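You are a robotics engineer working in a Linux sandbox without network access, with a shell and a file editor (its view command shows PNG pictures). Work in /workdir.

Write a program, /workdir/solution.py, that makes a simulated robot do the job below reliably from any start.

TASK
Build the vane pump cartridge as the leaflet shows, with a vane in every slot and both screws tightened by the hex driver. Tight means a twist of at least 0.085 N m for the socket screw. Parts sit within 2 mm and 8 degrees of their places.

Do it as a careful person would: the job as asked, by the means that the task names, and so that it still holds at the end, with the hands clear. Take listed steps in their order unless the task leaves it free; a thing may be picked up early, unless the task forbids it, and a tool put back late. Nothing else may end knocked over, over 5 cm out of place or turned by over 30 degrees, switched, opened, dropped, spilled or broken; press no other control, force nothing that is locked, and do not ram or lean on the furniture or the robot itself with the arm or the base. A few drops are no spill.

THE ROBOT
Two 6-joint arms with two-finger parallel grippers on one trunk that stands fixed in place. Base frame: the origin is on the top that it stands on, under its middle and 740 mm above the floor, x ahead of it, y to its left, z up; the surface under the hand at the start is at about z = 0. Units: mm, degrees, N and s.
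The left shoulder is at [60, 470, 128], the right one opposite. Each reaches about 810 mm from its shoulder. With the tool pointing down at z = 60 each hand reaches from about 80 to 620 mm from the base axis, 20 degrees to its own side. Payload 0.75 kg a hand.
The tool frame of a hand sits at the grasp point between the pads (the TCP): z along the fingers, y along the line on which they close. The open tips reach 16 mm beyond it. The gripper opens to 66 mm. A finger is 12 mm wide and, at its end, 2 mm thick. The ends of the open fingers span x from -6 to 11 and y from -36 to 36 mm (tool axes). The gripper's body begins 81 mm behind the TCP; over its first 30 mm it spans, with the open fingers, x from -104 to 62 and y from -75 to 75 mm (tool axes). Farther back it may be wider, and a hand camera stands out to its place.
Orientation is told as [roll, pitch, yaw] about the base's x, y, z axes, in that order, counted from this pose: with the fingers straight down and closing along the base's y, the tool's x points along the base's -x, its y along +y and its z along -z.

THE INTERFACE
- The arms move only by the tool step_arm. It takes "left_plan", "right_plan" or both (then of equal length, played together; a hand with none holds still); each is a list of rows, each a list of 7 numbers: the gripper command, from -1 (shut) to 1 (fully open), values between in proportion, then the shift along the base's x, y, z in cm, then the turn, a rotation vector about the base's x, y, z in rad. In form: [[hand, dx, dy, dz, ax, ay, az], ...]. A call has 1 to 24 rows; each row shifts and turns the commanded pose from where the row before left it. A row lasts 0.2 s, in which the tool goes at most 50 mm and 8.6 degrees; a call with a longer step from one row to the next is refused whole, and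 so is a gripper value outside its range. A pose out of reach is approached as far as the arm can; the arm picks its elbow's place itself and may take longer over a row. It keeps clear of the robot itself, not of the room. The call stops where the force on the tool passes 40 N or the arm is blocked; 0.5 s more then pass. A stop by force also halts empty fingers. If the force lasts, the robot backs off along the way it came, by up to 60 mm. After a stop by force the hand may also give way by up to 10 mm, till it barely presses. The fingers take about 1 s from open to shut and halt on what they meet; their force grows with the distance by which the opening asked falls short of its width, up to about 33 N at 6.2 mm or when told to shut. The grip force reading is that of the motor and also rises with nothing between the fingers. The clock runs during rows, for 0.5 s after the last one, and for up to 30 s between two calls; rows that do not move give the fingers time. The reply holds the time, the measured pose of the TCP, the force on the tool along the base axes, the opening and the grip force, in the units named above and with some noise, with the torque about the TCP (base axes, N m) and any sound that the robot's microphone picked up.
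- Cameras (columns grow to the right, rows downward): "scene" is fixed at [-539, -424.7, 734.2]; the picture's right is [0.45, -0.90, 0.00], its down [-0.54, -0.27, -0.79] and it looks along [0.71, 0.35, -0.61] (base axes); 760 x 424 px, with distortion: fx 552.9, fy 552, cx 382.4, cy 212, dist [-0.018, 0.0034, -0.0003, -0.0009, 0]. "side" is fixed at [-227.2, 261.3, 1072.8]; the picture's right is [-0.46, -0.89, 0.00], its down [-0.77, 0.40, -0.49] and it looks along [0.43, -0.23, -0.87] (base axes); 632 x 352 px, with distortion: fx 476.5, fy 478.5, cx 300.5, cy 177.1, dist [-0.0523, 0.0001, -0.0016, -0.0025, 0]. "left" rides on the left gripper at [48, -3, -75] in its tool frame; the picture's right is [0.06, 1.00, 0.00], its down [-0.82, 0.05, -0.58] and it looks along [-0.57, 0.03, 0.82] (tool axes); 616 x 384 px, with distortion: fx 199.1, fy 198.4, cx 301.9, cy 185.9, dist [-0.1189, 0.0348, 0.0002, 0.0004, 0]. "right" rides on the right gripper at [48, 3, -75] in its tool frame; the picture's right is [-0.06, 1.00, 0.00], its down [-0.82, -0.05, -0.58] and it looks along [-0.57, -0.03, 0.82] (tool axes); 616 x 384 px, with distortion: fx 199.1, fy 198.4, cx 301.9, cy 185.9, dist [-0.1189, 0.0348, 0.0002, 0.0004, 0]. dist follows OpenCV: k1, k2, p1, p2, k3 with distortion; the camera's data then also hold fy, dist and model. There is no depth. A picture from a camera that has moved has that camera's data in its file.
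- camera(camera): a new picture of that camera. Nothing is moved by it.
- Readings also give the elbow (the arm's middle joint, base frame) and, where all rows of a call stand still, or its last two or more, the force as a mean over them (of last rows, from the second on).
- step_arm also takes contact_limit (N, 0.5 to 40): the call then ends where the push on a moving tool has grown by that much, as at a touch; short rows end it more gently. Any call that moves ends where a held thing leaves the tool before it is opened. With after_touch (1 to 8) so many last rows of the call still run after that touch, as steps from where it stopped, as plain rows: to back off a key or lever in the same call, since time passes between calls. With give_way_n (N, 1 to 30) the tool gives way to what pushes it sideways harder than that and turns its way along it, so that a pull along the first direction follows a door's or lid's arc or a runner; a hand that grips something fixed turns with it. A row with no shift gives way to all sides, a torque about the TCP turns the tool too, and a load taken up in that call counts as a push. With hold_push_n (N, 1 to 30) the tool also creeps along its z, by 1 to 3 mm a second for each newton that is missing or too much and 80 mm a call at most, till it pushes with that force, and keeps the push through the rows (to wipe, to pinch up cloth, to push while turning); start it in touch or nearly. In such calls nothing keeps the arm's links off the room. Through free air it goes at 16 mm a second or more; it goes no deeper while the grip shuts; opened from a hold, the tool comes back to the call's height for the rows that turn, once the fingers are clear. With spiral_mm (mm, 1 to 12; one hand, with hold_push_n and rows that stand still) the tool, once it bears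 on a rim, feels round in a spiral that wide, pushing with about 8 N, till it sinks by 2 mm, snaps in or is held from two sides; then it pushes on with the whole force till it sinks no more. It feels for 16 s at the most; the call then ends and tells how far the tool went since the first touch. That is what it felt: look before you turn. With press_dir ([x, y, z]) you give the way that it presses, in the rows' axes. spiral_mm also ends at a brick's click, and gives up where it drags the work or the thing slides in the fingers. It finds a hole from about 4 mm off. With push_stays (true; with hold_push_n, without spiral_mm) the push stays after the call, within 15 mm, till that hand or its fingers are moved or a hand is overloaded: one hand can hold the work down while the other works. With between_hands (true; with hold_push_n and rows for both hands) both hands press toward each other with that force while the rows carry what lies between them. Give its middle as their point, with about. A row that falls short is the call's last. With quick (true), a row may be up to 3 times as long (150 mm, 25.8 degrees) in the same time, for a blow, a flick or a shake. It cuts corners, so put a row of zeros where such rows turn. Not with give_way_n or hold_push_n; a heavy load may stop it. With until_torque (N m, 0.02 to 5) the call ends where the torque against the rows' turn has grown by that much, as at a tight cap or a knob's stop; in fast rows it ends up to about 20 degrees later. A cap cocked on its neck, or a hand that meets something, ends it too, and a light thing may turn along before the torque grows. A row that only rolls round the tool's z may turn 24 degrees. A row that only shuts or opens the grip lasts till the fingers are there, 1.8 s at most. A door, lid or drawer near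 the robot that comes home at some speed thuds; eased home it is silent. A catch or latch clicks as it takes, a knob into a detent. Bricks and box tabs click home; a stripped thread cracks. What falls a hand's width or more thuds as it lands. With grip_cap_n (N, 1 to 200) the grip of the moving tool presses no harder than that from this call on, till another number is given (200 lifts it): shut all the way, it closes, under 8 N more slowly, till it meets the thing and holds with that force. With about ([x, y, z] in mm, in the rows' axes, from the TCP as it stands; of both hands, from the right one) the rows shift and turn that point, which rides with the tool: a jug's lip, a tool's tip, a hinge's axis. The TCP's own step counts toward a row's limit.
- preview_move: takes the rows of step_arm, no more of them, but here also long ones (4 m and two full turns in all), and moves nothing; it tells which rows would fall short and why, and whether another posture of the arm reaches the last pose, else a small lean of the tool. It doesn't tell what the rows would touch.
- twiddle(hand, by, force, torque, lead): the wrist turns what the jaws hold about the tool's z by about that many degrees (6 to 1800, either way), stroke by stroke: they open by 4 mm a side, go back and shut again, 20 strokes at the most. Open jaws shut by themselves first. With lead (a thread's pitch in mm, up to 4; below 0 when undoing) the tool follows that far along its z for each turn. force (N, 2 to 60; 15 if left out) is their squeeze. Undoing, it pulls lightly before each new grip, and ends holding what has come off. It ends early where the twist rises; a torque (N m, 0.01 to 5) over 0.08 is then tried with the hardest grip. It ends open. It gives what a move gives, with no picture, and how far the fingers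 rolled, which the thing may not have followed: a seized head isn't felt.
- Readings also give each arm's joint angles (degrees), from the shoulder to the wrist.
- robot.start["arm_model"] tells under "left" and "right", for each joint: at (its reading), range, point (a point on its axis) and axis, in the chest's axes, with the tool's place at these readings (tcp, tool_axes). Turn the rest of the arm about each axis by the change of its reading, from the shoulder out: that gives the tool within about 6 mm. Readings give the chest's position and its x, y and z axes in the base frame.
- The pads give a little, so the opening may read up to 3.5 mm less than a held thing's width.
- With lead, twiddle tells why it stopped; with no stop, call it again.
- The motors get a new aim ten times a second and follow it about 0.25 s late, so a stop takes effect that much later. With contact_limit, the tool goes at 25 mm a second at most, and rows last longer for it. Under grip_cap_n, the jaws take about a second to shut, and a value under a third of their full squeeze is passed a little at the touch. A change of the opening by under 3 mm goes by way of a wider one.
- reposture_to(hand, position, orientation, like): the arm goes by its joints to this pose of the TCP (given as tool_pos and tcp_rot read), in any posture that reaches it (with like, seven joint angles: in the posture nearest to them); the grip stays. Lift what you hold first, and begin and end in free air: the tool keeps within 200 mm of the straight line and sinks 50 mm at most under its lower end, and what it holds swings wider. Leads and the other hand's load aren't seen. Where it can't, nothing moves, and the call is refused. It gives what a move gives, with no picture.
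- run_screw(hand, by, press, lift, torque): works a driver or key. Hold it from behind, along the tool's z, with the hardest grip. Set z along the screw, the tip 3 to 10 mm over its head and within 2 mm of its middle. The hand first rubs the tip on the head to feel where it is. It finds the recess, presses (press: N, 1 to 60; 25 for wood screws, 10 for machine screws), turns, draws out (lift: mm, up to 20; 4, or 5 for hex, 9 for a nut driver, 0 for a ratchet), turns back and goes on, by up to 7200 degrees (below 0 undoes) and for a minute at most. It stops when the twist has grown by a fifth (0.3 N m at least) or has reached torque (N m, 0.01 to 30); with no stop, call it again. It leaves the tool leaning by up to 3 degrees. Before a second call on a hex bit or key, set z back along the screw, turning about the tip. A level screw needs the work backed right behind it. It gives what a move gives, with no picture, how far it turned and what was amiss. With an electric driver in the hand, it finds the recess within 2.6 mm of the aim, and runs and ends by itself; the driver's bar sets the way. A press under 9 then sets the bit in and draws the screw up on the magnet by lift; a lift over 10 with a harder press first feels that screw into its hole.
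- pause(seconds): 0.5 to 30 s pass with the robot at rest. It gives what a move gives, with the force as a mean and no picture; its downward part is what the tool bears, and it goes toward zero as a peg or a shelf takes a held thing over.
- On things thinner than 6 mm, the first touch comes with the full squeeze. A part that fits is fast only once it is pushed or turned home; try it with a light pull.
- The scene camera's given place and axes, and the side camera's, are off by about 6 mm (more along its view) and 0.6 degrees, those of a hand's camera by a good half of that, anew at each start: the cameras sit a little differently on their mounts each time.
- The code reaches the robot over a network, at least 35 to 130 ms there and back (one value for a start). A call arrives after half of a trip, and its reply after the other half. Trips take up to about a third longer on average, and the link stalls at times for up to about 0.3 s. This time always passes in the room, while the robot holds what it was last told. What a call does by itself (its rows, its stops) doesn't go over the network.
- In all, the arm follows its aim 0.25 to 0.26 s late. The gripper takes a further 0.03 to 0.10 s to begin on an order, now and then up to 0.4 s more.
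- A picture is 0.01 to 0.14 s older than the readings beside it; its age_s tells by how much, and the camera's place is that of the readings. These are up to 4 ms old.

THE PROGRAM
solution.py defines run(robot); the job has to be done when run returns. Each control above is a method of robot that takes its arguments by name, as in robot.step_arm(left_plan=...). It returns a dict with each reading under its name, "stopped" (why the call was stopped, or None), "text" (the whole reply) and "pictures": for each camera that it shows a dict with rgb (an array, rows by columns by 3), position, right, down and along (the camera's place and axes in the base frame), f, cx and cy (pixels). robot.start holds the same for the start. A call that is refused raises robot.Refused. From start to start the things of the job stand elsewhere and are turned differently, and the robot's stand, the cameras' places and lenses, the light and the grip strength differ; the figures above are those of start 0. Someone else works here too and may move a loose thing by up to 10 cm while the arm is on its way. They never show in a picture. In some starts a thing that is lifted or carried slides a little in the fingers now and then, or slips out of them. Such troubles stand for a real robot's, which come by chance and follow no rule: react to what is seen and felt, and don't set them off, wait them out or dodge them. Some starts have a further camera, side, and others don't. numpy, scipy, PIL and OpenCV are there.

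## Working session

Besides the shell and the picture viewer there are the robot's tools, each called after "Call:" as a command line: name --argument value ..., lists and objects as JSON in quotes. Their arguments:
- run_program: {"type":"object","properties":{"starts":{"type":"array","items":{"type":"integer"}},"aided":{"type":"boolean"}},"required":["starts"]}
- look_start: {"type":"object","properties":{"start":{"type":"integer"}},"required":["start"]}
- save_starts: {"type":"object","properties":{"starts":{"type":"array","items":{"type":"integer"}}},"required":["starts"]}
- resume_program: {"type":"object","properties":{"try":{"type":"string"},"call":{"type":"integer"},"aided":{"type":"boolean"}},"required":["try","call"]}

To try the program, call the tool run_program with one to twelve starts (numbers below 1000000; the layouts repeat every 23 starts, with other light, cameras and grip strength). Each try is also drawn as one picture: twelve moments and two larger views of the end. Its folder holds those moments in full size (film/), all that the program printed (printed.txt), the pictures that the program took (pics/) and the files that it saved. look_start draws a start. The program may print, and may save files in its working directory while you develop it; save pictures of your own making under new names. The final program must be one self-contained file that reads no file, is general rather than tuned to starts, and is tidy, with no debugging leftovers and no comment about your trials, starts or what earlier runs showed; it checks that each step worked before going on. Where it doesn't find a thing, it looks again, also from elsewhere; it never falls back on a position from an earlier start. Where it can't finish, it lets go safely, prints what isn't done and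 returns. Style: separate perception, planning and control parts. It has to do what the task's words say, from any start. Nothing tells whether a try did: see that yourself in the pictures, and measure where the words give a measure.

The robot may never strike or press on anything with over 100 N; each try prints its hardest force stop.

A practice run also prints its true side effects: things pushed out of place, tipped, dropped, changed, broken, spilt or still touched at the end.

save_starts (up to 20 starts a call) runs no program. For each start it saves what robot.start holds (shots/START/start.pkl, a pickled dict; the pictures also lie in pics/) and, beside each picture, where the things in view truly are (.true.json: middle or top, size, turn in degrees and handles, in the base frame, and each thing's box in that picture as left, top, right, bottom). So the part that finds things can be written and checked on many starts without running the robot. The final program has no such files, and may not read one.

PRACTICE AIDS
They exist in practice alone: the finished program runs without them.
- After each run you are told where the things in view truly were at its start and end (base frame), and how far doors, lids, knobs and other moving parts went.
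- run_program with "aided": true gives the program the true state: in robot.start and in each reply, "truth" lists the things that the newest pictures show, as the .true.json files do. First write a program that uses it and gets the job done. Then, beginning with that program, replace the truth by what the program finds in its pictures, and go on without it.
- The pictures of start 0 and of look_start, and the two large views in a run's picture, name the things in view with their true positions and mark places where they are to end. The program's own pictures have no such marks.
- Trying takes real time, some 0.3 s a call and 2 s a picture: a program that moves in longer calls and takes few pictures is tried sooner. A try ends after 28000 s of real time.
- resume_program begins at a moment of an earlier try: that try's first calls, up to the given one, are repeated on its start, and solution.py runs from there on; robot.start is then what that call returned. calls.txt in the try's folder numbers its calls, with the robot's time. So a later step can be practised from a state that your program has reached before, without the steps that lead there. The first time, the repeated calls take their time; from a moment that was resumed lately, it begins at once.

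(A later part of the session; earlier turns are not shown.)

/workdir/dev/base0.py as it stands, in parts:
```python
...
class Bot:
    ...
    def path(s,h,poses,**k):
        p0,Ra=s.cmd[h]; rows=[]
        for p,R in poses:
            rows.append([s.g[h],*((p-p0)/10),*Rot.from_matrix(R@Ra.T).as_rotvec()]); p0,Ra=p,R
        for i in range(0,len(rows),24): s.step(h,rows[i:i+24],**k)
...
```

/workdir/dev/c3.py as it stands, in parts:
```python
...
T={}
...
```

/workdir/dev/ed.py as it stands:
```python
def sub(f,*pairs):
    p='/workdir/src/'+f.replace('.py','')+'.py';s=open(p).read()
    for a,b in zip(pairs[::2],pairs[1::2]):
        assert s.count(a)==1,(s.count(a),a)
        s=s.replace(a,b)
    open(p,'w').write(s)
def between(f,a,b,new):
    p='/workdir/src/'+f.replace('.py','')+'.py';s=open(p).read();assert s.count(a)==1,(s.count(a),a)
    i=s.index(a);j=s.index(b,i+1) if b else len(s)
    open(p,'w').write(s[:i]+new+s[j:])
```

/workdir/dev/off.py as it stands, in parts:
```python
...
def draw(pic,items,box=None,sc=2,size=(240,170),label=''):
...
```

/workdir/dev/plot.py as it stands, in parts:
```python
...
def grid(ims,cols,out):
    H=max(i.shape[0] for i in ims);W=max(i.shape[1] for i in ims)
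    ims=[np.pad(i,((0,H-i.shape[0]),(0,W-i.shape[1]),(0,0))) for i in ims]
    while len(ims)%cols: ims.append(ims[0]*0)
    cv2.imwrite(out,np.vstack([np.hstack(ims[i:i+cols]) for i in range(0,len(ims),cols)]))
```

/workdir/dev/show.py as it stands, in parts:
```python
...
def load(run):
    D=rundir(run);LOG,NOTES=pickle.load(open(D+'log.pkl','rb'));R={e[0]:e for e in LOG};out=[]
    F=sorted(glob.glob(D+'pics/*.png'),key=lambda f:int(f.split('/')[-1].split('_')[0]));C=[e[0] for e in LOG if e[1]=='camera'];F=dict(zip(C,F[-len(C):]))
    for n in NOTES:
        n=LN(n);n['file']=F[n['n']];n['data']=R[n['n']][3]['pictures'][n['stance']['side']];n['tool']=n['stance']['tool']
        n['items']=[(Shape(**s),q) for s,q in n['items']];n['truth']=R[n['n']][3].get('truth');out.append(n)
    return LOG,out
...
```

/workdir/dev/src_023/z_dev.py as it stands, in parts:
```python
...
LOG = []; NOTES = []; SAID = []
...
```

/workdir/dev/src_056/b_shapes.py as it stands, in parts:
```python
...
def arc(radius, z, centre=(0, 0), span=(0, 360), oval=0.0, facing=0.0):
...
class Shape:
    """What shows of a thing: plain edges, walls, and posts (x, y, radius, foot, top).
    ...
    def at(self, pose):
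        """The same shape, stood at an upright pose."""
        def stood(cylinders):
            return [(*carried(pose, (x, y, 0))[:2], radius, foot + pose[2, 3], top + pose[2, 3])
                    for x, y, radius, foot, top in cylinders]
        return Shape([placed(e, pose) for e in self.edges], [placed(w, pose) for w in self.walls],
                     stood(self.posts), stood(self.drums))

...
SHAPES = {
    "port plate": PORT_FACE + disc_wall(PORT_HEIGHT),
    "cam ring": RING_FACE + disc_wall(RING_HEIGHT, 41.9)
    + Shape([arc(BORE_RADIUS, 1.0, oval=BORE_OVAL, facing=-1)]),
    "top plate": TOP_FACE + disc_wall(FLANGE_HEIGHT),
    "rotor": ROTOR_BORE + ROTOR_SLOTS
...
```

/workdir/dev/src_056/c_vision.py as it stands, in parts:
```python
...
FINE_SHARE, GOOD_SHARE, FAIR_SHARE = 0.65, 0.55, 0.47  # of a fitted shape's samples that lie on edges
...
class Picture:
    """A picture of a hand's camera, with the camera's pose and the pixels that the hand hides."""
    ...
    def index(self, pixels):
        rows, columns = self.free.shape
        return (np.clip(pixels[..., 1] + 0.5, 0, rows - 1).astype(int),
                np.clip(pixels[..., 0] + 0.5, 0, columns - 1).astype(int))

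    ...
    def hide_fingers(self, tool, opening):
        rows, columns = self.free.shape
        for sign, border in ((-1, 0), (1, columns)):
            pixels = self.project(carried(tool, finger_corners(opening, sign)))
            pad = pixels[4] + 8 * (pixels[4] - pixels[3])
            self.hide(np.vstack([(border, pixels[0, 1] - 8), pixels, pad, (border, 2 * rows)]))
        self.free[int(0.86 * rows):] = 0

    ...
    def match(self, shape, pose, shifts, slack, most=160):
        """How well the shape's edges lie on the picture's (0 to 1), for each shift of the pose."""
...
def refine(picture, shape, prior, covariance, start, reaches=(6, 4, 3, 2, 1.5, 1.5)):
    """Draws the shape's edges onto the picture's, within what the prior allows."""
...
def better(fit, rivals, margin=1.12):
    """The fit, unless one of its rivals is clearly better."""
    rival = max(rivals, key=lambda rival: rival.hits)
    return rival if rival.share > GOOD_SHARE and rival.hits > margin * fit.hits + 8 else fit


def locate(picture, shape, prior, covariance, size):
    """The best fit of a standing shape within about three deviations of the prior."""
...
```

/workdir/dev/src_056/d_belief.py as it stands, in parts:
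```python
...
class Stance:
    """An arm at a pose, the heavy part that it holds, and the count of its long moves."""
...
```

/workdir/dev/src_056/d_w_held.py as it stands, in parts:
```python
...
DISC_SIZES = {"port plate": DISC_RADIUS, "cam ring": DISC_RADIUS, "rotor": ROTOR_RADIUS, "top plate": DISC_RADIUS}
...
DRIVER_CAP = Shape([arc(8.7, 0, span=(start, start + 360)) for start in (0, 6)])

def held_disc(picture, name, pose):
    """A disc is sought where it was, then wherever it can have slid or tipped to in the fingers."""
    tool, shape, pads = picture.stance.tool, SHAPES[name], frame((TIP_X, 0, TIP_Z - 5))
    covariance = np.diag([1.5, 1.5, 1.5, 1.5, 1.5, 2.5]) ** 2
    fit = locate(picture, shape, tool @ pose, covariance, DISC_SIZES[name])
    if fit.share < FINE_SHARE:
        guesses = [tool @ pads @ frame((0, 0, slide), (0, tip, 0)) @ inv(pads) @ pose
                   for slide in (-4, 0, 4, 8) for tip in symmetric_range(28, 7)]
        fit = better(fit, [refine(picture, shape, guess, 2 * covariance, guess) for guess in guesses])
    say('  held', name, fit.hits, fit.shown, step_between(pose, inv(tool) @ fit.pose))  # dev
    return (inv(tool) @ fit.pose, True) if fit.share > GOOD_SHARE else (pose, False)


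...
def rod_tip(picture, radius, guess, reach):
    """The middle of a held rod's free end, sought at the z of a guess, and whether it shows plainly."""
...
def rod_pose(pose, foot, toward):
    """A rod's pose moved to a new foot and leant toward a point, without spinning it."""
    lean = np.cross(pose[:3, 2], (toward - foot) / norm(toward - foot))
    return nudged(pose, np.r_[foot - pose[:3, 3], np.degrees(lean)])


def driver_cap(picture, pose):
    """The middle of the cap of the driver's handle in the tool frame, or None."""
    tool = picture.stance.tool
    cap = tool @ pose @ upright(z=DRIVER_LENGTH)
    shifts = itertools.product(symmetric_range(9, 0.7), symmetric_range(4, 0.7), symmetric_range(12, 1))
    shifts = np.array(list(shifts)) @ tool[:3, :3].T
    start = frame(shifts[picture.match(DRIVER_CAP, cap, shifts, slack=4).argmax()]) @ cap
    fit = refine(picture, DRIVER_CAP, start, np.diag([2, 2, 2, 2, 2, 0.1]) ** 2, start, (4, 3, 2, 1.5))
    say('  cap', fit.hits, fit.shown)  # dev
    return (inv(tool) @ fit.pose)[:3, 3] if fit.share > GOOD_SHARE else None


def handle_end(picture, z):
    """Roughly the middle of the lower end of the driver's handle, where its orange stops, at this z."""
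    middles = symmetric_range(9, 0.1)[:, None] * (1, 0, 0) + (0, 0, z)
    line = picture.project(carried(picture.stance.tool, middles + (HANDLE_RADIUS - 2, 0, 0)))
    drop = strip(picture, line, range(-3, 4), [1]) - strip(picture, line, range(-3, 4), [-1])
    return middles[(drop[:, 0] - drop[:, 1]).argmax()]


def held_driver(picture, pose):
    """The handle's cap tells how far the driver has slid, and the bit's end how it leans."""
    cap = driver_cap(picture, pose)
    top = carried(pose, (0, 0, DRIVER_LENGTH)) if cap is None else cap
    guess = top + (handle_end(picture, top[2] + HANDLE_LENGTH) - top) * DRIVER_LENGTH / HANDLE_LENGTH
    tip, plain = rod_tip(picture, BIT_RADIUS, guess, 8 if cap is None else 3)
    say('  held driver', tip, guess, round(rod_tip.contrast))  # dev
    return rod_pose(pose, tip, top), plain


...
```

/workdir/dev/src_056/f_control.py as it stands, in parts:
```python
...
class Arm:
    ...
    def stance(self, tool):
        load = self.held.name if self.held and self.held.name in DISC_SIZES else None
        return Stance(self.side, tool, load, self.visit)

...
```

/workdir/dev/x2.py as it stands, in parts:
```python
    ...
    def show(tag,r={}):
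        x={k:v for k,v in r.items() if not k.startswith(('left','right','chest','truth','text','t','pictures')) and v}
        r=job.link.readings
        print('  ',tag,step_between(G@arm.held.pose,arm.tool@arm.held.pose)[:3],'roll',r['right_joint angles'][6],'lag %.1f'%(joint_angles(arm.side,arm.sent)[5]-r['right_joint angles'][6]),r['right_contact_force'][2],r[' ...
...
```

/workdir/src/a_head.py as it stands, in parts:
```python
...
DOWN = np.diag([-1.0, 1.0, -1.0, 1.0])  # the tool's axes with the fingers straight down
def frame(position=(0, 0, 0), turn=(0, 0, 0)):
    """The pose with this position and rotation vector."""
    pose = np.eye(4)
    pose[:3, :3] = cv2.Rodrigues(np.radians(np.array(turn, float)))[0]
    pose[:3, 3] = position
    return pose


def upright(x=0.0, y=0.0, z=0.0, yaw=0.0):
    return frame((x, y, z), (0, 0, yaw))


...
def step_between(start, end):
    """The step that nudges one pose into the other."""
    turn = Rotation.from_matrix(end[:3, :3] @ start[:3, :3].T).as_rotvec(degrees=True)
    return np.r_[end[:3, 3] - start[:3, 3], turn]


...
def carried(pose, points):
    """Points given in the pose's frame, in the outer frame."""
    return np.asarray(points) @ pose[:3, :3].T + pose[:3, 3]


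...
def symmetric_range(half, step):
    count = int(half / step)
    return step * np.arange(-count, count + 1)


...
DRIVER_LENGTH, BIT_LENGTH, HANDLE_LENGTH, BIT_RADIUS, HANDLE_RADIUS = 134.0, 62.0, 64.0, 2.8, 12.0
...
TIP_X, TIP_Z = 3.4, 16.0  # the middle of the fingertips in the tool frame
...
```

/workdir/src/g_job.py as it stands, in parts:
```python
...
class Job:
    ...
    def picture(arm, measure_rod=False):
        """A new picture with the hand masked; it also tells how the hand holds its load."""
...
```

```bash
cd /workdir && cp -r src dev/src_064 && cat > /tmp/e.py <<'E'
exec(open('dev/ed.py').read())
sub('d_w_held','''    """A disc is sought where it was, then wherever it can have slid or tipped to in the fingers."""
    tool, shape, pads = picture.stance.tool, SHAPES[name], frame((TIP_X, 0, TIP_Z - 5))
    covariance = np.diag([1.5, 1.5, 1.5, 1.5, 1.5, 2.5]) ** 2
    fit = locate(picture, shape, tool @ pose, covariance, DISC_SIZES[name])
    if fit.share < FINE_SHARE:
        guesses = [tool @ pads @ frame((0, 0, slide), (0, tip, 0)) @ inv(pads) @ pose
                   for slide in (-4, 0, 4, 8) for tip in symmetric_range(28, 7)]
        fit = better(fit, [refine(picture, shape, guess, 2 * covariance, guess) for guess in guesses])
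''','''    """A disc is sought where it was, and wherever it can have swung, tipped or slid to in the fingers."""
    tool, shape, pads = picture.stance.tool, SHAPES[name], frame((TIP_X, 0, TIP_Z - 5))
    covariance = np.diag([1.5, 1.5, 1.5, 1.5, 1.5, 2.5]) ** 2

    def moved(slide, *turn):
        return tool @ pads @ frame((0, 0, slide), turn) @ inv(pads) @ pose

    def fits(guesses):
        return [refine(picture, shape, guess, 2 * covariance, guess) for guess in guesses]

    fit = locate(picture, shape, tool @ pose, covariance, DISC_SIZES[name])
    fit = better(fit, fits(moved(0, roll, 0, swing) for roll in symmetric_range(10, 5)
                           for swing in symmetric_range(10, 2.5)), margin=1)
    if fit.share < FINE_SHARE:
        fit = better(fit, fits(moved(slide, 0, tip, 0) for slide in (-4, 0, 4, 8) for tip in symmetric_range(28, 7)))
    fit = better(fit, fits(fit.pose @ upright(yaw=spin) for spin in symmetric_range(9, 3)), margin=1)
''')
E
python3 /tmp/e.py && cat > dev/h3.py <<'E'
exec(open('/workdir/dev/show.py').read().split("if __name__")[0])
from multiprocessing import Pool
cv2.setNumThreads(1)
O=pickle.load(open('/workdir/dev/held_discs.pkl','rb'));S=[]
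def say(*a): S.append(a)
def pic(o):
    d=dict(o['data']);d['rgb']=cv2.imread(o['file'])[...,::-1]
    p=Picture(d,o['camera'],Stance(o['side'],o['tool'],None,0));p.hide_fingers(o['tool'],o['opening']);return p
def one(i):
    o=O[i];t=time.time();pose,ok=held_disc(pic(o),o['name'],o['prior']);return i,pose,ok,S[-1][2],S[-1][3],time.time()-t
if __name__=='__main__':
    res=Pool(2).map(one,range(len(O)),8);pickle.dump(res,open('/tmp/h3.pkl','wb'))
    print('time',np.mean([r[5] for r in res]))
    for i,pose,ok,h,s,_ in res:
        o=O[i];d=step_between(o['after'],pose)
        if not ok or abs(d[:2]).max()>.7 or abs(d[2:]).max()>1.5: print(o['run'],o['n'],o['name'],(o['hits'],o['shown']),(h,s),d.round(1))
E
OMP_NUM_THREADS=1 OPENBLAS_NUM_THREADS=1 python3 dev/h3.py | head -70
```

```text
time 1.045750957972383
042_start84 167 cam ring (117, 149) (132, 150) [-0.1  0.1 -0.  -1.  -0.2  2.4]
042_start84 170 cam ring (121, 149) (134, 150) [-0.1  0.1 -0.  -0.9 -0.3  2.2]
042_start88 152 cam ring (111, 177) (122, 164) [ 0.1  0.   0.2  1.3 -1.6 -1.1]
042_start89 125 rotor (123, 168) (134, 166) [ 1.6  0.3 -1.5  0.6  1.2 -1.5]
042_start92 162 cam ring (99, 180) (96, 174) [0. 0. 0. 0. 0. 0.]
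043_start85 174 cam ring (57, 156) (142, 164) [-5.1 -0.  -0.2  0.3  0.9  8.2]
044_start103 433 top plate (147, 212) (158, 214) [-0.1 -0.   0.   0.1  0.  -2.6]
044_start108 155 cam ring (60, 164) (143, 165) [-5.4  0.1 -0.2  0.5  0.   7.3]
044_start112 123 rotor (116, 167) (124, 167) [ 1.2 -0.6 -1.2  1.4  1.1  0.2]
045_start124 117 rotor (100, 169) (107, 167) [ 1.7  0.2 -1.5  0.6  1.9 -0.4]
045_start125 145 rotor (120, 171) (131, 171) [-1.3  0.   1.2 -0.2 -1.4  0.3]
064_start112 155 rotor (113, 168) (128, 167) [ 1.7  0.  -1.7  1.4  1.  -1.5]
064_start112 157 rotor (118, 168) (127, 169) [ 1.2 -0.3 -1.2  2.6  0.2 -1.3]
064_start130 157 cam ring (123, 166) (130, 170) [ 0.1 -0.  -0.1  0.4  0.6 -1.5]
064_start131 173 cam ring (67, 162) (145, 165) [-5.2 -0.  -0.2  0.5  0.6  7.3]
064_start131 175 cam ring (62, 163) (142, 165) [-5.1 -0.1 -0.2  0.7  0.8  7.4]
064_start131 177 cam ring (108, 166) (140, 165) [-0.   0.1 -0.1  1.1  1.2  5. ]
064_start131 192 cam ring (117, 154) (132, 153) [-0.1  0.1 -0.2 -1.3  0.5  4.6]
064_start131 196 cam ring (63, 152) (140, 164) [-0.1 -0.9  6.2 10.7  0.6  0.1]
064_start131 198 cam ring (60, 141) (134, 165) [-0.1 -0.8  6.3 10.6  0.6  0.1]
064_start89 134 rotor (124, 169) (135, 167) [ 0.3  0.2 -0.3  0.9 -0.6 -1.5]
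```

```bash
cd /workdir && bash dev/s.sh 064s131 880 1000 170 | grep -v -e settled -e ' spin ' -e ' look ' | head -50; grep -n "^DRIVER_LENGTH\|HANDLE_LENGTH\|BIT_LENGTH\|COLLAR_TOP\|PIN_LENGTH\|RING_TOP\|SOCKET_FLOOR" src/a_head.py src/b_shapes.py | head -8
```

```text
 889 STROKE 2453.0 [-5.9 -0.3 95.8] dz [0. -6.2 -6.] lag [[0.11, 0.11, 0.01, 0.21], [0.01, 0.06, 0.03, 0.05]] [(16, -131)]
 890 reached 47.5 [-0.09 2.44] misses 0 floor 49.7
 897 cap 43 52
 897 held driver [-5.97 0.54 95.64] [-4.85 0.28 95.64] 83
 910 STROKE 2481.0 [-6. 0.5 95.6] dz [0. -2.1 -2.2] lag [[0.0, 0.03, 1.33], [0.0, 0.0, 0.2]] [(16, -131)]
 911 reached 49.6 [2.32 -0.02] misses 1 floor 49.5
 914 == step 21 tighten screw 2 t 1466.7
 922 TIGHTEN 1 30 165 free 0.26
 925 cap 35 47
 925 held driver [-8.61 0.63 95.57] [-6.9 0.46 95.57] 98
 938 STROKE 165.0 [-8.6 0.6 95.6] dz [0. -0.2 -2.9] lag [[0.0, 0.16, -0.04, 0.06], [0.0, 0.01, -0.01, 0.02]] [(16, -131)]
 939 reached 53.7 [-0.94 1.04] misses 0 floor 54.5
 945 cap 22 54
 945 held driver [0.61 0.87 96.07] [-4.97 0.45 96.07] 7
 947 cap 27 54
 947 held driver [-11.31 -0.58 96.1] [-4.97 0.45 96.1] 13
 949 cap 22 51
 949 held driver [-10.23 -0.66 96.86] [-5.49 0.46 96.86] 6
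 954 STROKE 239.0 [-10.2 -0.7 96.9] dz [0. 0. -4.8] lag [[0.0, 0.21], [0.0, 0.02]] [(16, -131)]
 955 reached 45.1 [3.5 -0.19] misses 0 floor 53.7
 961 cap 25 54
 961 held driver [2.09 -1.53 97.5] [-5.64 0.46 97.5] -1
 963 cap 29 54
 963 held driver [-10.91 -1.78 97.51] [-5.45 0.46 97.51] 4
 966 cap 23 54
 966 held driver [1.65 -1.62 98.22] [-5.97 0.47 98.22] 5
 974 STROKE 239.0 [1.7 -1.6 98.2] dz [0. 0. 0.] lag [[0], [0]] [(16, -131)]
 975 reached 44.9 [-0.45 -0.31] misses 1 floor 52.2
 980 cap 28 54
 980 held driver [-3.06 -1.65 98.23] [-5.99 0.47 98.23] -2
 982 cap 27 54
 982 held driver [-2.35 -1.73 98.36] [-5.98 0.47 98.36] 4
 987 STROKE 239.0 [-2.4 -1.7 98.4] dz [0. 0. 0.] lag [[0], [0]] [(16, -131)]
 988 reached 43.5 [-0.41 -0.19] misses 2 floor 50.7
 994 cap 28 54
 994 held driver [-4.76 -1.66 98.46] [-6.19 0.47 98.46] 7
 996 cap 25 54
 996 held driver [-4.96 -1.66 98.68] [-6.39 0.47 98.68] 3
 998 cap 27 54
 998 held driver [-2.46 -1.56 98.91] [-6.58 0.47 98.91] 1
src/a_head.py:151:RING_TOP = PORT_HEIGHT + RING_HEIGHT
src/a_head.py:152:STACK_TOP = RING_TOP + FLANGE_HEIGHT
src/a_head.py:157:PIN_RADIUS, PIN_LENGTH = 4.0, 40.0
src/a_head.py:160:DRIVER_LENGTH, BIT_LENGTH, HANDLE_LENGTH, BIT_RADIUS, HANDLE_RADIUS = 134.0, 62.0, 64.0, 2.8, 12.0
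src/a_head.py:162:SOCKET_FLOOR = 4.0  # pins, vanes, screws and the driver stand this high in their holes
src/a_head.py:164:VANE_SOCKETS = [upright(34.0 * i, y, SOCKET_FLOOR, 90) for y in (-21, 21) for i in range(-2, 3)]
src/a_head.py:165:PIN_SOCKETS = [upright(x, 0, SOCKET_FLOOR) for x in (-85, -47)]
src/a_head.py:166:SCREW_SOCKETS = [upright(x, 0, SOCKET_FLOOR) for x in (-9, 29)]
```

```bash
cd /workdir && cat > dev/h4.py <<'E'
exec(open('/workdir/dev/show.py').read().split("if __name__")[0])
import re,os
out=[]
for D in sorted(sum((glob.glob(f'/workdir/runs/{r}_start*/') for r in ('042','043','044','045','064')),[])):
    if not os.path.exists(D+'log.pkl'): continue
    run=D.split('/')[-2];LOG,N=load(run);R={e[0]:e for e in LOG};NN={n['n']:n for n in N}
    last=None;cap=None
    for l in open(D+'said.txt'):
        m=re.match(r'\s*(\d+)\s+cap (\d+) (\d+)',l)
        if m: cap=(int(m[2]),int(m[3]))
        m=re.match(r'\s*(\d+)\s+held driver \[(.*)\] \[(.*)\] (-?\d+)',l)
        if 'gripped' in l: last=None
        if not m: continue
        k=int(m[1]);n=NN[k];after=n['held']['pose']
        prior=last if last is not None else frame((0,0,84+TIP_Z))@DOWN
        out.append(dict(run=run,n=k,cap=cap,contrast=int(m[4]),guess=np.array(m[3].split(),float),prior=prior,after=after,tool=n['tool'],camera=n['camera'],side=n['stance']['side'],data=n['data'],file=n['file'],opening=n['opening'],first=last is None,tag=n['tag']))
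        last=after
pickle.dump(out,open('dev/held_drivers.pkl','wb'));print(len(out))
P=[0,.5,1,2,5,25,50,95,99,100]
good=[o for o in out if not(o['run']=='064_start131' and o['n']>930)]
print('cap',np.percentile([o['cap'][0]/(o['cap'][1]+5) for o in good],P));print('contrast',np.percentile([o['contrast'] for o in good],P))
print('tip',np.percentile([o['after'][:3,3] for o in good],P,axis=0).T)
print('top',np.percentile([carried(o['after'],(0,0,DRIVER_LENGTH)) for o in good],P,axis=0).T)
print('tip-guess',np.percentile([o['after'][:3,3]-o['guess'] for o in good],P,axis=0).T[:2])
print(Counter(o['run'] for o in good if o['contrast']<=22),Counter(o['run'] for o in good if o['cap'][0]/(o['cap'][1]+5)<=.55))
E
python3 dev/h4.py
```

```text
958
cap [0.31 0.38 0.44 0.56 0.68 0.76 0.8  0.86 0.88 0.9 ]
contrast [-170.    -14.55    0.     18.76   30.9    81.    101.    151.    172.86  189.  ]
tip [[-11.99  -9.41  -7.3   -5.91  -3.81  -1.61  -0.4    2.24   3.97   9.73]
 [ -3.42  -2.77  -2.46  -2.06  -1.7   -0.96  -0.48   0.75   1.22   2.35]
 [ 87.21  88.3   88.99  89.39  90.8   93.8   96.3  104.88 111.05 112.11]]
top [[ -8.99  -5.66  -5.15  -4.49  -3.66  -0.83   1.2    4.64   6.22   9.64]
 [ -1.59  -0.83  -0.73  -0.55  -0.37   0.05   0.33   1.21   1.79   2.23]
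 [-46.74 -45.67 -44.98 -44.49 -43.17 -40.1  -37.66 -29.07 -22.92 -21.89]]
tip-guess [[-7.33 -3.86 -2.8  -2.21 -1.71 -1.01 -0.59  1.38  2.46  7.93]
 [-1.9  -1.18 -1.02 -0.92 -0.71 -0.34 -0.09  0.49  1.98  2.21]]
Counter({'045_start124': 11, '044_start106': 6, '064_start129': 5, '044_start110': 4}) Counter({'045_start124': 18, '045_start125': 1})
```

```bash
cd /workdir && cat > /tmp/e.py <<'E'
exec(open('dev/ed.py').read())
sub('d_w_held','''    tool = picture.stance.tool
    cap = tool @ pose @ upright(z=DRIVER_LENGTH)
    shifts = itertools.product(symmetric_range(9, 0.7), symmetric_range(4, 0.7), symmetric_range(12, 1))
    shifts = np.array(list(shifts)) @ tool[:3, :3].T
    start = frame(shifts[picture.match(DRIVER_CAP, cap, shifts, slack=4).argmax()]) @ cap
    fit = refine(picture, DRIVER_CAP, start, np.diag([2, 2, 2, 2, 2, 0.1]) ** 2, start, (4, 3, 2, 1.5))
''','''    tool, fits = picture.stance.tool, []
    shifts = itertools.product(symmetric_range(7, 0.7), symmetric_range(4, 0.7), symmetric_range(12, 1))
    shifts = np.array(list(shifts)) @ tool[:3, :3].T
    for tip in (0, -6, 6, -12, 12, -18, 18, -24, 24):
        cap = tool @ slipped(pose, 0, (0, tip, 0)) @ upright(z=DRIVER_LENGTH)
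        start = frame(shifts[picture.match(DRIVER_CAP, cap, shifts, slack=4).argmax()]) @ cap
        fits.append(refine(picture, DRIVER_CAP, start, np.diag([2, 2, 2, 2, 2, 0.1]) ** 2, start, (4, 3, 2, 1.5)))
    fit = better(fits[0], fits[1:], margin=0.9)
''','''    tool, shape, pads = picture.stance.tool, SHAPES[name], frame((TIP_X, 0, TIP_Z - 5))
    covariance = np.diag([1.5, 1.5, 1.5, 1.5, 1.5, 2.5]) ** 2

    def moved(slide, *turn):
        return tool @ pads @ frame((0, 0, slide), turn) @ inv(pads) @ pose
''','''    tool, shape = picture.stance.tool, SHAPES[name]
    covariance = np.diag([1.5, 1.5, 1.5, 1.5, 1.5, 2.5]) ** 2
''','''fits(moved(0, roll, 0, swing) for roll in symmetric_range(10, 5)
                           for swing in symmetric_range(10, 2.5)), margin=1)''','''fits(tool @ slipped(pose, 0, (roll, 0, swing)) for roll in symmetric_range(10, 5)
                           for swing in symmetric_range(10, 2.5)), margin=1)''',
'''fits(moved(slide, 0, tip, 0) for slide in (-4, 0, 4, 8) for tip in symmetric_range(28, 7)))''',
'''fits(tool @ slipped(pose, slide, (0, tip, 0))
                               for slide in (-4, 0, 4, 8) for tip in symmetric_range(28, 7)))''',
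'''def held_disc(''','''def slipped(pose, slide, turn):
    """A held thing's pose after it has slid down between the pads and turned about them."""
    pads = frame((TIP_X, 0, TIP_Z - 5))
    return pads @ frame((0, 0, slide), turn) @ inv(pads) @ pose


def held_disc(''')
E
python3 /tmp/e.py && cat > dev/h5.py <<'E'
exec(open('/workdir/dev/show.py').read().split("if __name__")[0])
from multiprocessing import Pool
cv2.setNumThreads(1)
O=pickle.load(open('/workdir/dev/held_drivers.pkl','rb'));S=[]
def say(*a): S.append(a)
def pic(o):
    d=dict(o['data']);d['rgb']=cv2.imread(o['file'])[...,::-1]
    p=Picture(d,o['camera'],Stance(o['side'],o['tool'],None,0));p.hide_fingers(o['tool'],o['opening']);return p
def one(run):
    res=[];pose=None
    for i,o in enumerate(O):
        if o['run']!=run: continue
        pose,ok=held_driver(pic(o),o['prior'] if o['first'] else pose);res.append((i,pose,ok,S[-2][1:],S[-1][3],S[-1][2]))
    return res
if __name__=='__main__':
    runs=sys.argv[1:] or sorted({o['run'] for o in O});t=time.time()
    res=sum(Pool(2).map(one,runs,1),[]);pickle.dump(res,open('/tmp/h5.pkl','wb'));print(len(res),time.time()-t);ims=[]
    for i,pose,ok,cap,con,g in res:
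        o=O[i];d=pose[:3,3]-o['after'][:3,3]
        if not ok or abs(d[:2]).max()>.7 or abs(d[2])>1.2 or cap[0]/(cap[1]+5)<.56:
            print(o['run'][:3],o['run'][9:],o['n'],o['cap'],cap,o['contrast'],con,pose[:3,3].round(1),'g',g[0].round(1),'d',d.round(1))
E
OMP_NUM_THREADS=1 OPENBLAS_NUM_THREADS=1 python3 dev/h5.py 064_start131 045_start124 044_start106 064_start129 044_start110 045_start125 | head -90
```

```text
206 50.58574366569519
064 131 945 (22, 54) (51, 54) 7 49 [ 6.6  1.3 95.3] g 4.8 d [ 6.   0.4 -0.8]
064 131 947 (27, 54) (50, 54) 13 89 [ 6.6  1.2 95.4] g 5.1 d [17.9  1.8 -0.7]
064 131 949 (22, 51) (50, 54) 6 107 [ 6.5  1.3 95.4] g 5.1 d [16.8  2.  -1.5]
064 131 961 (25, 54) (50, 54) -1 87 [11.3 -1.1 96.1] g 8.6 d [ 9.2  0.4 -1.4]
064 131 963 (29, 54) (49, 54) 4 107 [11.3 -1.  95.8] g 8.5 d [22.2  0.8 -1.7]
064 131 966 (23, 54) (49, 54) 5 74 [11.3 -1.  95.8] g 8.4 d [ 9.6  0.7 -2.5]
064 131 980 (28, 54) (50, 54) -2 78 [11.3 -0.8 96. ] g 8.7 d [14.3  0.9 -2.2]
064 131 982 (27, 54) (51, 54) 4 101 [11.3 -0.7 95.8] g 8.4 d [13.6  1.  -2.6]
064 131 994 (28, 54) (51, 54) 7 77 [11.2 -0.8 95.9] g 8.5 d [16.   0.9 -2.5]
064 131 996 (25, 54) (51, 54) 3 100 [11.2 -0.7 95.9] g 8.4 d [16.2  0.9 -2.8]
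064 131 998 (27, 54) (51, 54) 1 92 [11.3 -0.7 95.8] g 8.5 d [13.7  0.8 -3.1]
064 131 1019 (21, 54) (51, 54) 13 95 [14.4 -1.3 96.5] g 11.4 d [17.8  0.4 -2.5]
064 131 1021 (25, 54) (51, 54) 5 109 [14.5 -1.3 96.4] g 11.5 d [22.9  0.4 -2.8]
064 131 1023 (23, 54) (50, 54) 4 110 [14.3 -1.3 96.4] g 11.2 d [14.4  0.3 -3.2]
064 131 1034 (20, 54) (51, 54) 0 88 [14.9 -1.1 96.4] g 11.9 d [29.1  0.6 -3.2]
064 131 1036 (24, 54) (51, 54) 4 91 [14.8 -1.  96.4] g 11.8 d [20.5  0.6 -4.3]
064 131 1038 (22, 54) (52, 54) -6 66 [14.6 -1.  96.3] g 11.6 d [28.5  0.7 -4.7]
064 131 1043 (16, 54) (44, 54) -12 78 [15.1 -0.9 96.5] g 12.0 d [23.6  0.8 -5.4]
064 131 1045 (18, 54) (45, 54) 5 52 [15.  -1.  96.5] g 11.9 d [25.5  0.7 -6. ]
045 124 693 (26, 54) (47, 54) 26 66 [ 5.7 -0.8 90.5] g 4.3 d [ 9.6 -0.4 -0.5]
045 124 711 (14, 34) (47, 54) 39 66 [ 5.7 -0.6 90.2] g 4.0 d [12.2 -0.1 -0.9]
045 124 724 (19, 33) (44, 54) 41 68 [ 5.8 -0.8 90.2] g 3.9 d [13.9 -0.2 -1. ]
045 124 736 (23, 54) (47, 54) 34 67 [ 5.7 -0.9 90.2] g 3.9 d [14.6 -0.4 -1.3]
045 124 748 (20, 54) (45, 54) 37 60 [ 5.8 -1.  90.3] g 3.9 d [13.5 -0.4 -1.6]
045 124 762 (15, 32) (45, 54) 41 64 [ 5.7 -1.  90.2] g 3.8 d [16.6 -0.5 -1.8]
045 124 774 (15, 29) (48, 54) 32 61 [ 5.7 -1.  90.3] g 4.0 d [16.7 -0.4 -2.2]
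045 124 785 (22, 54) (45, 54) 19 61 [ 9.8 -0.6 93.4] g 7.5 d [11.8 -0.6  0.4]
045 124 787 (30, 54) (48, 54) -23 109 [ 9.8 -0.  92.9] g 6.9 d [21.8 -0.1 -0.1]
045 124 790 (18, 54) (51, 54) -2 16 [ 8.6 -0.  92.6] g 6.4 d [17.9 -0.2 -0.9]
045 124 792 (21, 54) (50, 54) -1 84 [ 9.8 -0.2 92.9] g 6.8 d [19.6 -0.2 -1. ]
045 124 794 (24, 54) (53, 54) -60 54 [ 9.4  0.2 92.6] g 6.4 d [ 9.2  0.1 -1.6]
045 124 815 (26, 54) (52, 54) -13 65 [ 9.3  0.6 92.5] g 6.3 d [ 9.7  0.4 -1.7]
045 124 817 (27, 54) (53, 54) -88 179 [ 9.1  0.4 92.5] g 6.4 d [10.1  0.2 -1.8]
045 124 830 (27, 54) (51, 54) 0 69 [ 9.   0.9 92.8] g 6.7 d [ 8.8  0.6 -1.4]
045 124 832 (32, 54) (47, 54) -18 216 [ 9.   0.7 92.6] g 6.4 d [ 6.9  0.5 -1.7]
045 124 843 (30, 54) (49, 54) 32 93 [ 7.5  0.9 92. ] g 4.8 d [13.8  0.6 -2.3]
045 124 857 (27, 54) (48, 54) 13 44 [ 7.5  0.9 92.2] g 5.1 d [11.3  0.6 -2.3]
045 124 859 (33, 54) (49, 54) -170 144 [ 7.4  0.8 92. ] g 4.9 d [3.5 0.1 0.7]
044 106 689 (43, 49) (42, 49) 20 20 [-0.2  0.6 94.6] g 2.1 d [ 0.1 -0.  -0. ]
044 106 742 (44, 51) (48, 54) 18 18 [ 0.8 -1.7 93.6] g 0.8 d [-0.   0.   0.1]
044 106 770 (37, 37) (39, 39) 9 10 [-0.6 -2.8 92.9] g -3.6 d [ 0.  -0.1  0. ]
044 106 778 (38, 40) (37, 39) 17 17 [-2.3 -0.2 93.2] g -3.3 d [-0.1  0.   0. ]
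044 106 866 (48, 54) (50, 54) -8 -8 [ 0.6 -0.6 96.8] g -2.4 d [0.1 0.  0.1]
064 129 749 (50, 54) (50, 54) 19 16 [ 0.1  0.6 99.7] g -1.2 d [-0.3  2.1 -0.3]
064 129 818 (49, 54) (49, 54) 21 22 [  1.3  -0.6 101.2] g 0.2 d [0.1 0.2 0. ]
064 129 881 (50, 54) (52, 54) 22 22 [  0.7  -0.3 101.1] g 0.8 d [-0.   0.1 -0.1]
064 129 901 (48, 54) (49, 54) 16 17 [  2.    0.7 100.9] g 0.7 d [ 2.2  0.3 -0.1]
044 110 591 (48, 54) (48, 54) 15 -2 [ 0.3  0.2 97.5] g 1.6 d [0.2 0.  0.2]
044 110 593 (48, 54) (50, 54) 0 3 [ 0.   0.9 97.1] g 1.3 d [-1.9  0.2  0.1]
044 110 631 (45, 54) (46, 54) 5 -4 [-0.8 -0.7 98.9] g 0.8 d [-0.  -0.   0.2]
044 110 633 (47, 54) (45, 54) 7 7 [ 1.8 -0.3 98.5] g 0.9 d [-0.   0.1 -0. ]
044 110 886 (44, 54) (44, 54) 88 87 [ 0.4  0.2 93.9] g 0.7 d [ 0.7 -0.1  0. ]
045 125 954 (21, 48) (45, 54) 51 110 [ 5.2  2.  98. ] g 4.4 d [ 1.9  0.  -0.5]
045 125 1246 (41, 54) (54, 54) 80 1 [35.8  1.1 94.2] g 32.7 d [33.8  1.2 -4.6]
```

```bash
cd /workdir && OMP_NUM_THREADS=1 OPENBLAS_NUM_THREADS=1 python3 dev/h5.py | grep -v -e "^064 131" -e "^045 124" -e "^044 106" -e "^064 129" -e "^044 110" | head -40; cat > dev/h6.py <<'E'
exec(open('/workdir/dev/h5.py').read().split("if __name__=='__main__':\n    runs")[0])
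res=pickle.load(open('/tmp/h5.pkl','rb'))
A=[];b=[]
for i,pose,ok,cap,con,g in res:
    if con>40:
        top=carried(pose,(0,0,DRIVER_LENGTH));A.append([1,top[0],g[0],top[2]+38]);b.append(pose[0,3])
A=np.array(A);b=np.array(b);c=np.linalg.lstsq(A,b,rcond=None)[0];print(c,np.percentile(A@c-b,[0,1,5,50,95,99,100]))
c=np.linalg.lstsq(A[:,[0,1]],b,rcond=None)[0];print(c,np.percentile(A[:,[0,1]]@c-b,[0,1,5,50,95,99,100]))
ims=[]
for i,pose,ok,cap,con,g in res:
    o=O[i]
    if (o['run'][9:],o['n']) in (('125',1246),('131',1019),('124',790),('106',770),('110',591),('129',901)):
        sh=DRIVER_CAP.at(upright(z=DRIVER_LENGTH))+Shape([arc(2.8,0),arc(10,DRIVER_LENGTH-HANDLE_LENGTH)])
        ims.append(draw(pic(o),[(sh,o['tool']@pose),(sh,o['tool']@o['after'])],(200,60,420,384),1.4,label=o['run']+' '+str(o['n'])))
grid(ims,6)
E
python3 dev/h6.py
```

```text
958 274.6299216747284
044 109 591 (39, 54) (46, 54) 86 87 [ 3.  -0.9 96.8] g 2.0 d [ 0.7  0.1 -2.5]
044 112 906 (46, 54) (54, 54) 53 11 [22.6  1.8 82.4] g 23.3 d [24.   3.9 -4.9]
045 120 965 (49, 54) (54, 54) 128 99 [ 24.3   2.  100.2] g 23.2 d [23.3  2.6  3. ]
045 120 967 (48, 54) (54, 54) 134 104 [ 26.4  -1.4 103.9] g 24.7 d [25.4 -0.8  6.5]
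045 125 954 (21, 48) (45, 54) 51 110 [ 5.2  2.  98. ] g 4.4 d [ 1.9  0.  -0.5]
045 125 1246 (41, 54) (54, 54) 80 1 [35.8  1.1 94.2] g 32.7 d [33.8  1.2 -4.6]
045 126 931 (44, 54) (49, 54) 73 74 [ 0.9 -1.1 99.8] g -0.9 d [ 0.4 -0.  -1.3]
064 112 948 (40, 54) (46, 54) 95 118 [-2.   1.1 89.8] g -0.3 d [ 0.4 -0.  -1.5]
064 112 1027 (47, 54) (54, 54) 135 5 [41.5 -1.5 82.9] g 38.7 d [38.3 -1.5 -6.2]
064 112 1083 (44, 54) (54, 54) 96 3 [29.7 -3.8 93.9] g 27.3 d [20.  -4.3  4.8]
064 125 873 (49, 54) (54, 54) 174 5 [30.9  0.1 84.8] g 29.3 d [34.2 -0.4 -8. ]
064 125 906 (49, 54) (54, 54) 176 0 [31.8 -5.4 85.8] g 30.9 d [36.6 -5.  -6.6]
064 125 946 (45, 54) (54, 54) 163 3 [32.5 -5.2 86.4] g 31.8 d [36.1 -3.7 -5.4]
064 125 968 (50, 54) (54, 54) 137 2 [31.5 -8.8 86.1] g 32.8 d [29.6 -9.3 -6.3]
064 125 983 (49, 54) (54, 54) 167 2 [ 29.8 -10.5  84.2] g 27.7 d [ 34.3 -10.1  -7.2]
064 125 1000 (48, 54) (43, 54) 144 2 [29.4 -7.5 83.2] g 27.9 d [28.2 -8.  -8.7]
064 125 1018 (50, 54) (44, 54) 169 3 [21.4 -6.5 81. ] g 22.9 d [ 22.4  -6.3 -12.6]
064 125 1029 (48, 54) (45, 54) 174 4 [19.  -6.1 76.9] g 17.0 d [ 20.   -5.7 -16.8]
064 125 1046 (50, 54) (45, 54) 189 4 [32.  -7.5 84.4] g 32.6 d [ 31.8  -7.5 -11.2]
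064 125 1066 (46, 54) (44, 54) 176 2 [ 31.7 -11.1  84. ] g 31.0 d [ 32.2 -11.  -14.6]
064 125 1093 (47, 54) (41, 54) 171 5 [ 31.6 -10.8  85. ] g 32.4 d [ 34.5  -9.8 -12.9]
064 125 1115 (49, 54) (46, 54) 170 6 [34.8 -8.5 86.6] g 38.0 d [ 34.3  -8.5 -12. ]
064 125 1141 (47, 54) (43, 43) 179 4 [ 32.  -11.4  86. ] g 31.9 d [ 35.6 -10.1 -11.4]
064 125 1165 (48, 54) (39, 39) 175 3 [ 33.8 -15.   85.4] g 34.6 d [ 36.4 -14.5 -12.1]
064 125 1184 (47, 54) (15, 54) 90 5 [10.5 -8.9 99.9] g 17.3 d [10.8 -8.7  2.3]
064 89 1035 (47, 54) (54, 54) 43 8 [28.  -1.5 89.4] g 29.7 d [28.4 -1.5 -3.6]
[-0.22 -0.15  1.03  0.  ] [-2.53 -2.04 -1.64  0.23  1.15  1.49  2.74]
[ 0.32 -0.63] [-9.88 -7.22 -3.19 -0.23  3.65  5.1   8.14]
```

View /workdir/v/a.png

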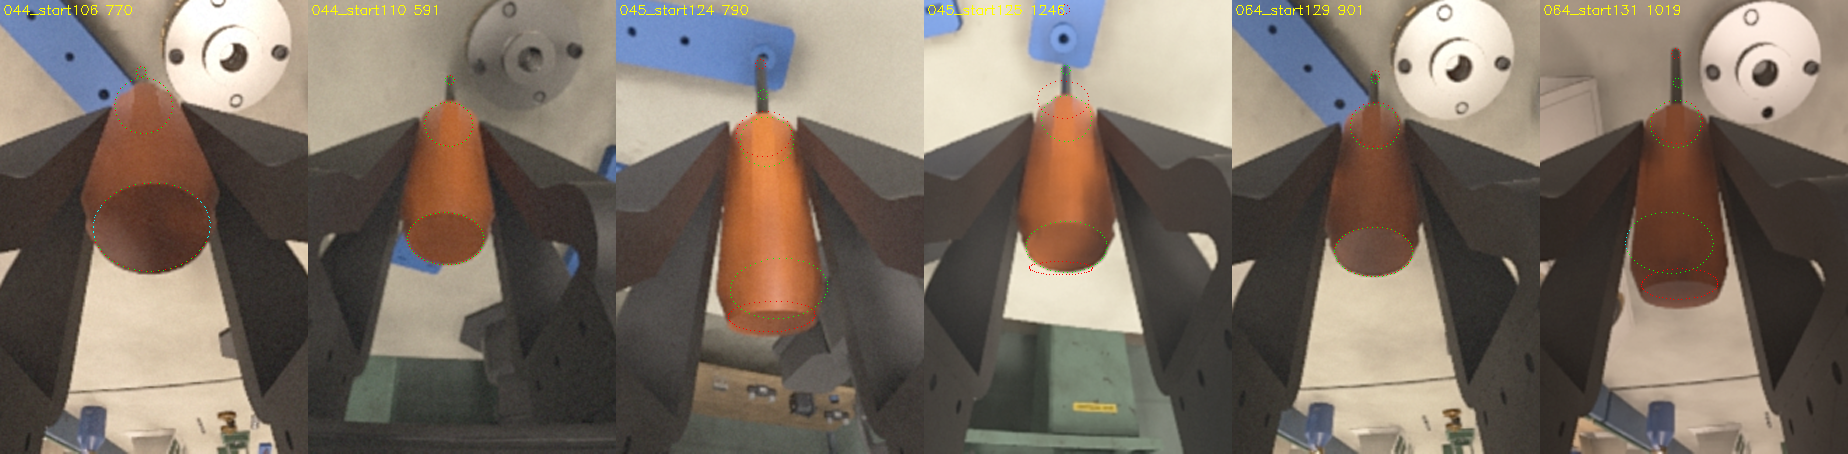

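```bash
cd /workdir && cat > /tmp/e.py <<'E'
exec(open('dev/ed.py').read())
s=open('src/d_w_held.py').read()
a=s.index('def driver_cap(');b=s.index('def handle_end(')
s=s[:a]+'''def cap_fit(picture, pose):
    """The fit of the cap of the driver's handle near a pose of the driver."""
    tool = picture.stance.tool
    cap = tool @ pose @ upright(z=DRIVER_LENGTH)
    shifts = itertools.product(symmetric_range(7, 0.7), symmetric_range(4, 0.7), symmetric_range(12, 1))
    shifts = np.array(list(shifts)) @ tool[:3, :3].T
    start = frame(shifts[picture.match(DRIVER_CAP, cap, shifts, slack=4).argmax()]) @ cap
    return refine(picture, DRIVER_CAP, start, np.diag([2, 2, 2, 2, 2, 0.1]) ** 2, start, (4, 3, 2, 1.5))


def driver_cap(picture, pose):
    """The middle of the cap in the tool frame, or None. The driver may have swung between the pads."""
    fit, lean = cap_fit(picture, pose), np.degrees(np.arcsin(-pose[0, 2]))
    if fit.share < FINE_SHARE:
        fit = better(fit, [cap_fit(picture, slipped(pose, 0, (0, tip - lean, 0))) for tip in symmetric_range(9, 3)], 1)
    say('  cap', fit.hits, fit.shown)  # dev
    return (inv(picture.stance.tool) @ fit.pose)[:3, 3] if fit.share > GOOD_SHARE else None


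'''+s[b:]
open('src/d_w_held.py','w').write(s)
sub('d_w_held','''    tip, plain = rod_tip(picture, BIT_RADIUS, guess, 8 if cap is None else 3)
    say('  held driver', tip, guess, round(rod_tip.contrast))  # dev
    return rod_pose(pose, tip, top), plain
''','''    guess[0] -= 0.18 * top[0]  # the handle's rounded end hides a part of the lean
    tip, plain = rod_tip(picture, BIT_RADIUS, guess, 16 if cap is None else 3)
    say('  held driver', tip, guess, round(rod_tip.contrast))  # dev
    return rod_pose(pose, tip if plain else guess, top), plain and cap is not None
''')
E
python3 /tmp/e.py; python3 - <<'E'
exec(open('/workdir/dev/off.py').read())
p=slipped(frame((0,0,100))@DOWN,0,(0,7,0));print(np.degrees(np.arcsin(-p[0,2])),p[:3,3])
E
OMP_NUM_THREADS=1 OPENBLAS_NUM_THREADS=1 python3 dev/h5.py | awk '!( ($2==131||$2==124) && $9>40)' | head -40; python3 dev/h6.py
```

```text
7.0 [10.87  0.   99.75]
958 68.45393538475037
044 106 689 (43, 49) (42, 49) 20 20 [ 1.   0.2 94.7] g 1.0 d [ 1.3 -0.4  0. ]
044 106 742 (44, 51) (45, 52) 18 18 [-0.5 -0.6 93.5] g -0.5 d [-1.3  1.1 -0. ]
044 106 770 (37, 37) (39, 39) 9 -32 [-5.3 -0.8 92.9] g -5.3 d [-4.7  1.9  0. ]
044 106 778 (38, 40) (37, 39) 17 14 [-5.1 -0.7 93.2] g -5.1 d [-2.9 -0.5  0. ]
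044 106 866 (48, 54) (49, 54) -8 -10 [-2.9 -0.2 96.9] g -2.9 d [-3.5  0.3  0.1]
044 109 591 (39, 54) (42, 54) 86 86 [ 2.7 -0.9 98.1] g 4.3 d [ 0.3  0.  -1.2]
044 110 591 (48, 54) (48, 54) 15 9 [ 1.4  0.3 97.5] g 1.4 d [1.4 0.1 0.2]
044 110 593 (48, 54) (48, 54) 0 17 [ 1.   0.3 97.1] g 1.0 d [-0.9 -0.4  0.1]
044 110 631 (45, 54) (46, 54) 5 14 [ 0.4 -0.6 98.9] g 0.4 d [1.2 0.1 0.1]
044 110 633 (47, 54) (45, 54) 7 9 [ 0.5 -0.6 98.5] g 0.5 d [-1.3 -0.2 -0. ]
045 125 954 (21, 48) (44, 54) 51 110 [ 5.2  2.1 98. ] g 5.2 d [ 1.9  0.  -0.5]
064 112 948 (40, 54) (46, 54) 95 118 [-2.   1.1 89.7] g -0.6 d [ 0.4 -0.  -1.5]
064 129 749 (50, 54) (50, 54) 19 17 [-1.1 -0.5 99.7] g -1.1 d [-1.5  1.  -0.3]
064 129 818 (49, 54) (49, 54) 21 21 [  0.7  -0.9 101.3] g 0.7 d [-0.6 -0.1  0. ]
064 129 837 (51, 54) (51, 54) 32 31 [ -0.8  -0.8 101.1] g -0.1 d [ 0.7  0.2 -0. ]
064 129 881 (50, 54) (51, 54) 22 22 [  2.6   0.1 101.2] g 1.3 d [ 1.8  0.5 -0.1]
064 129 901 (48, 54) (49, 54) 16 25 [  2.6  -1.1 100.9] g 1.2 d [ 2.8 -1.5 -0.1]
[-0.23  0.03  1.06  0.01] [-3.09 -2.05 -1.66  0.22  1.13  1.41  1.85]
[ 0.2  -0.57] [-9.22 -6.37 -3.24 -0.21  3.68  5.16  8.29]
```

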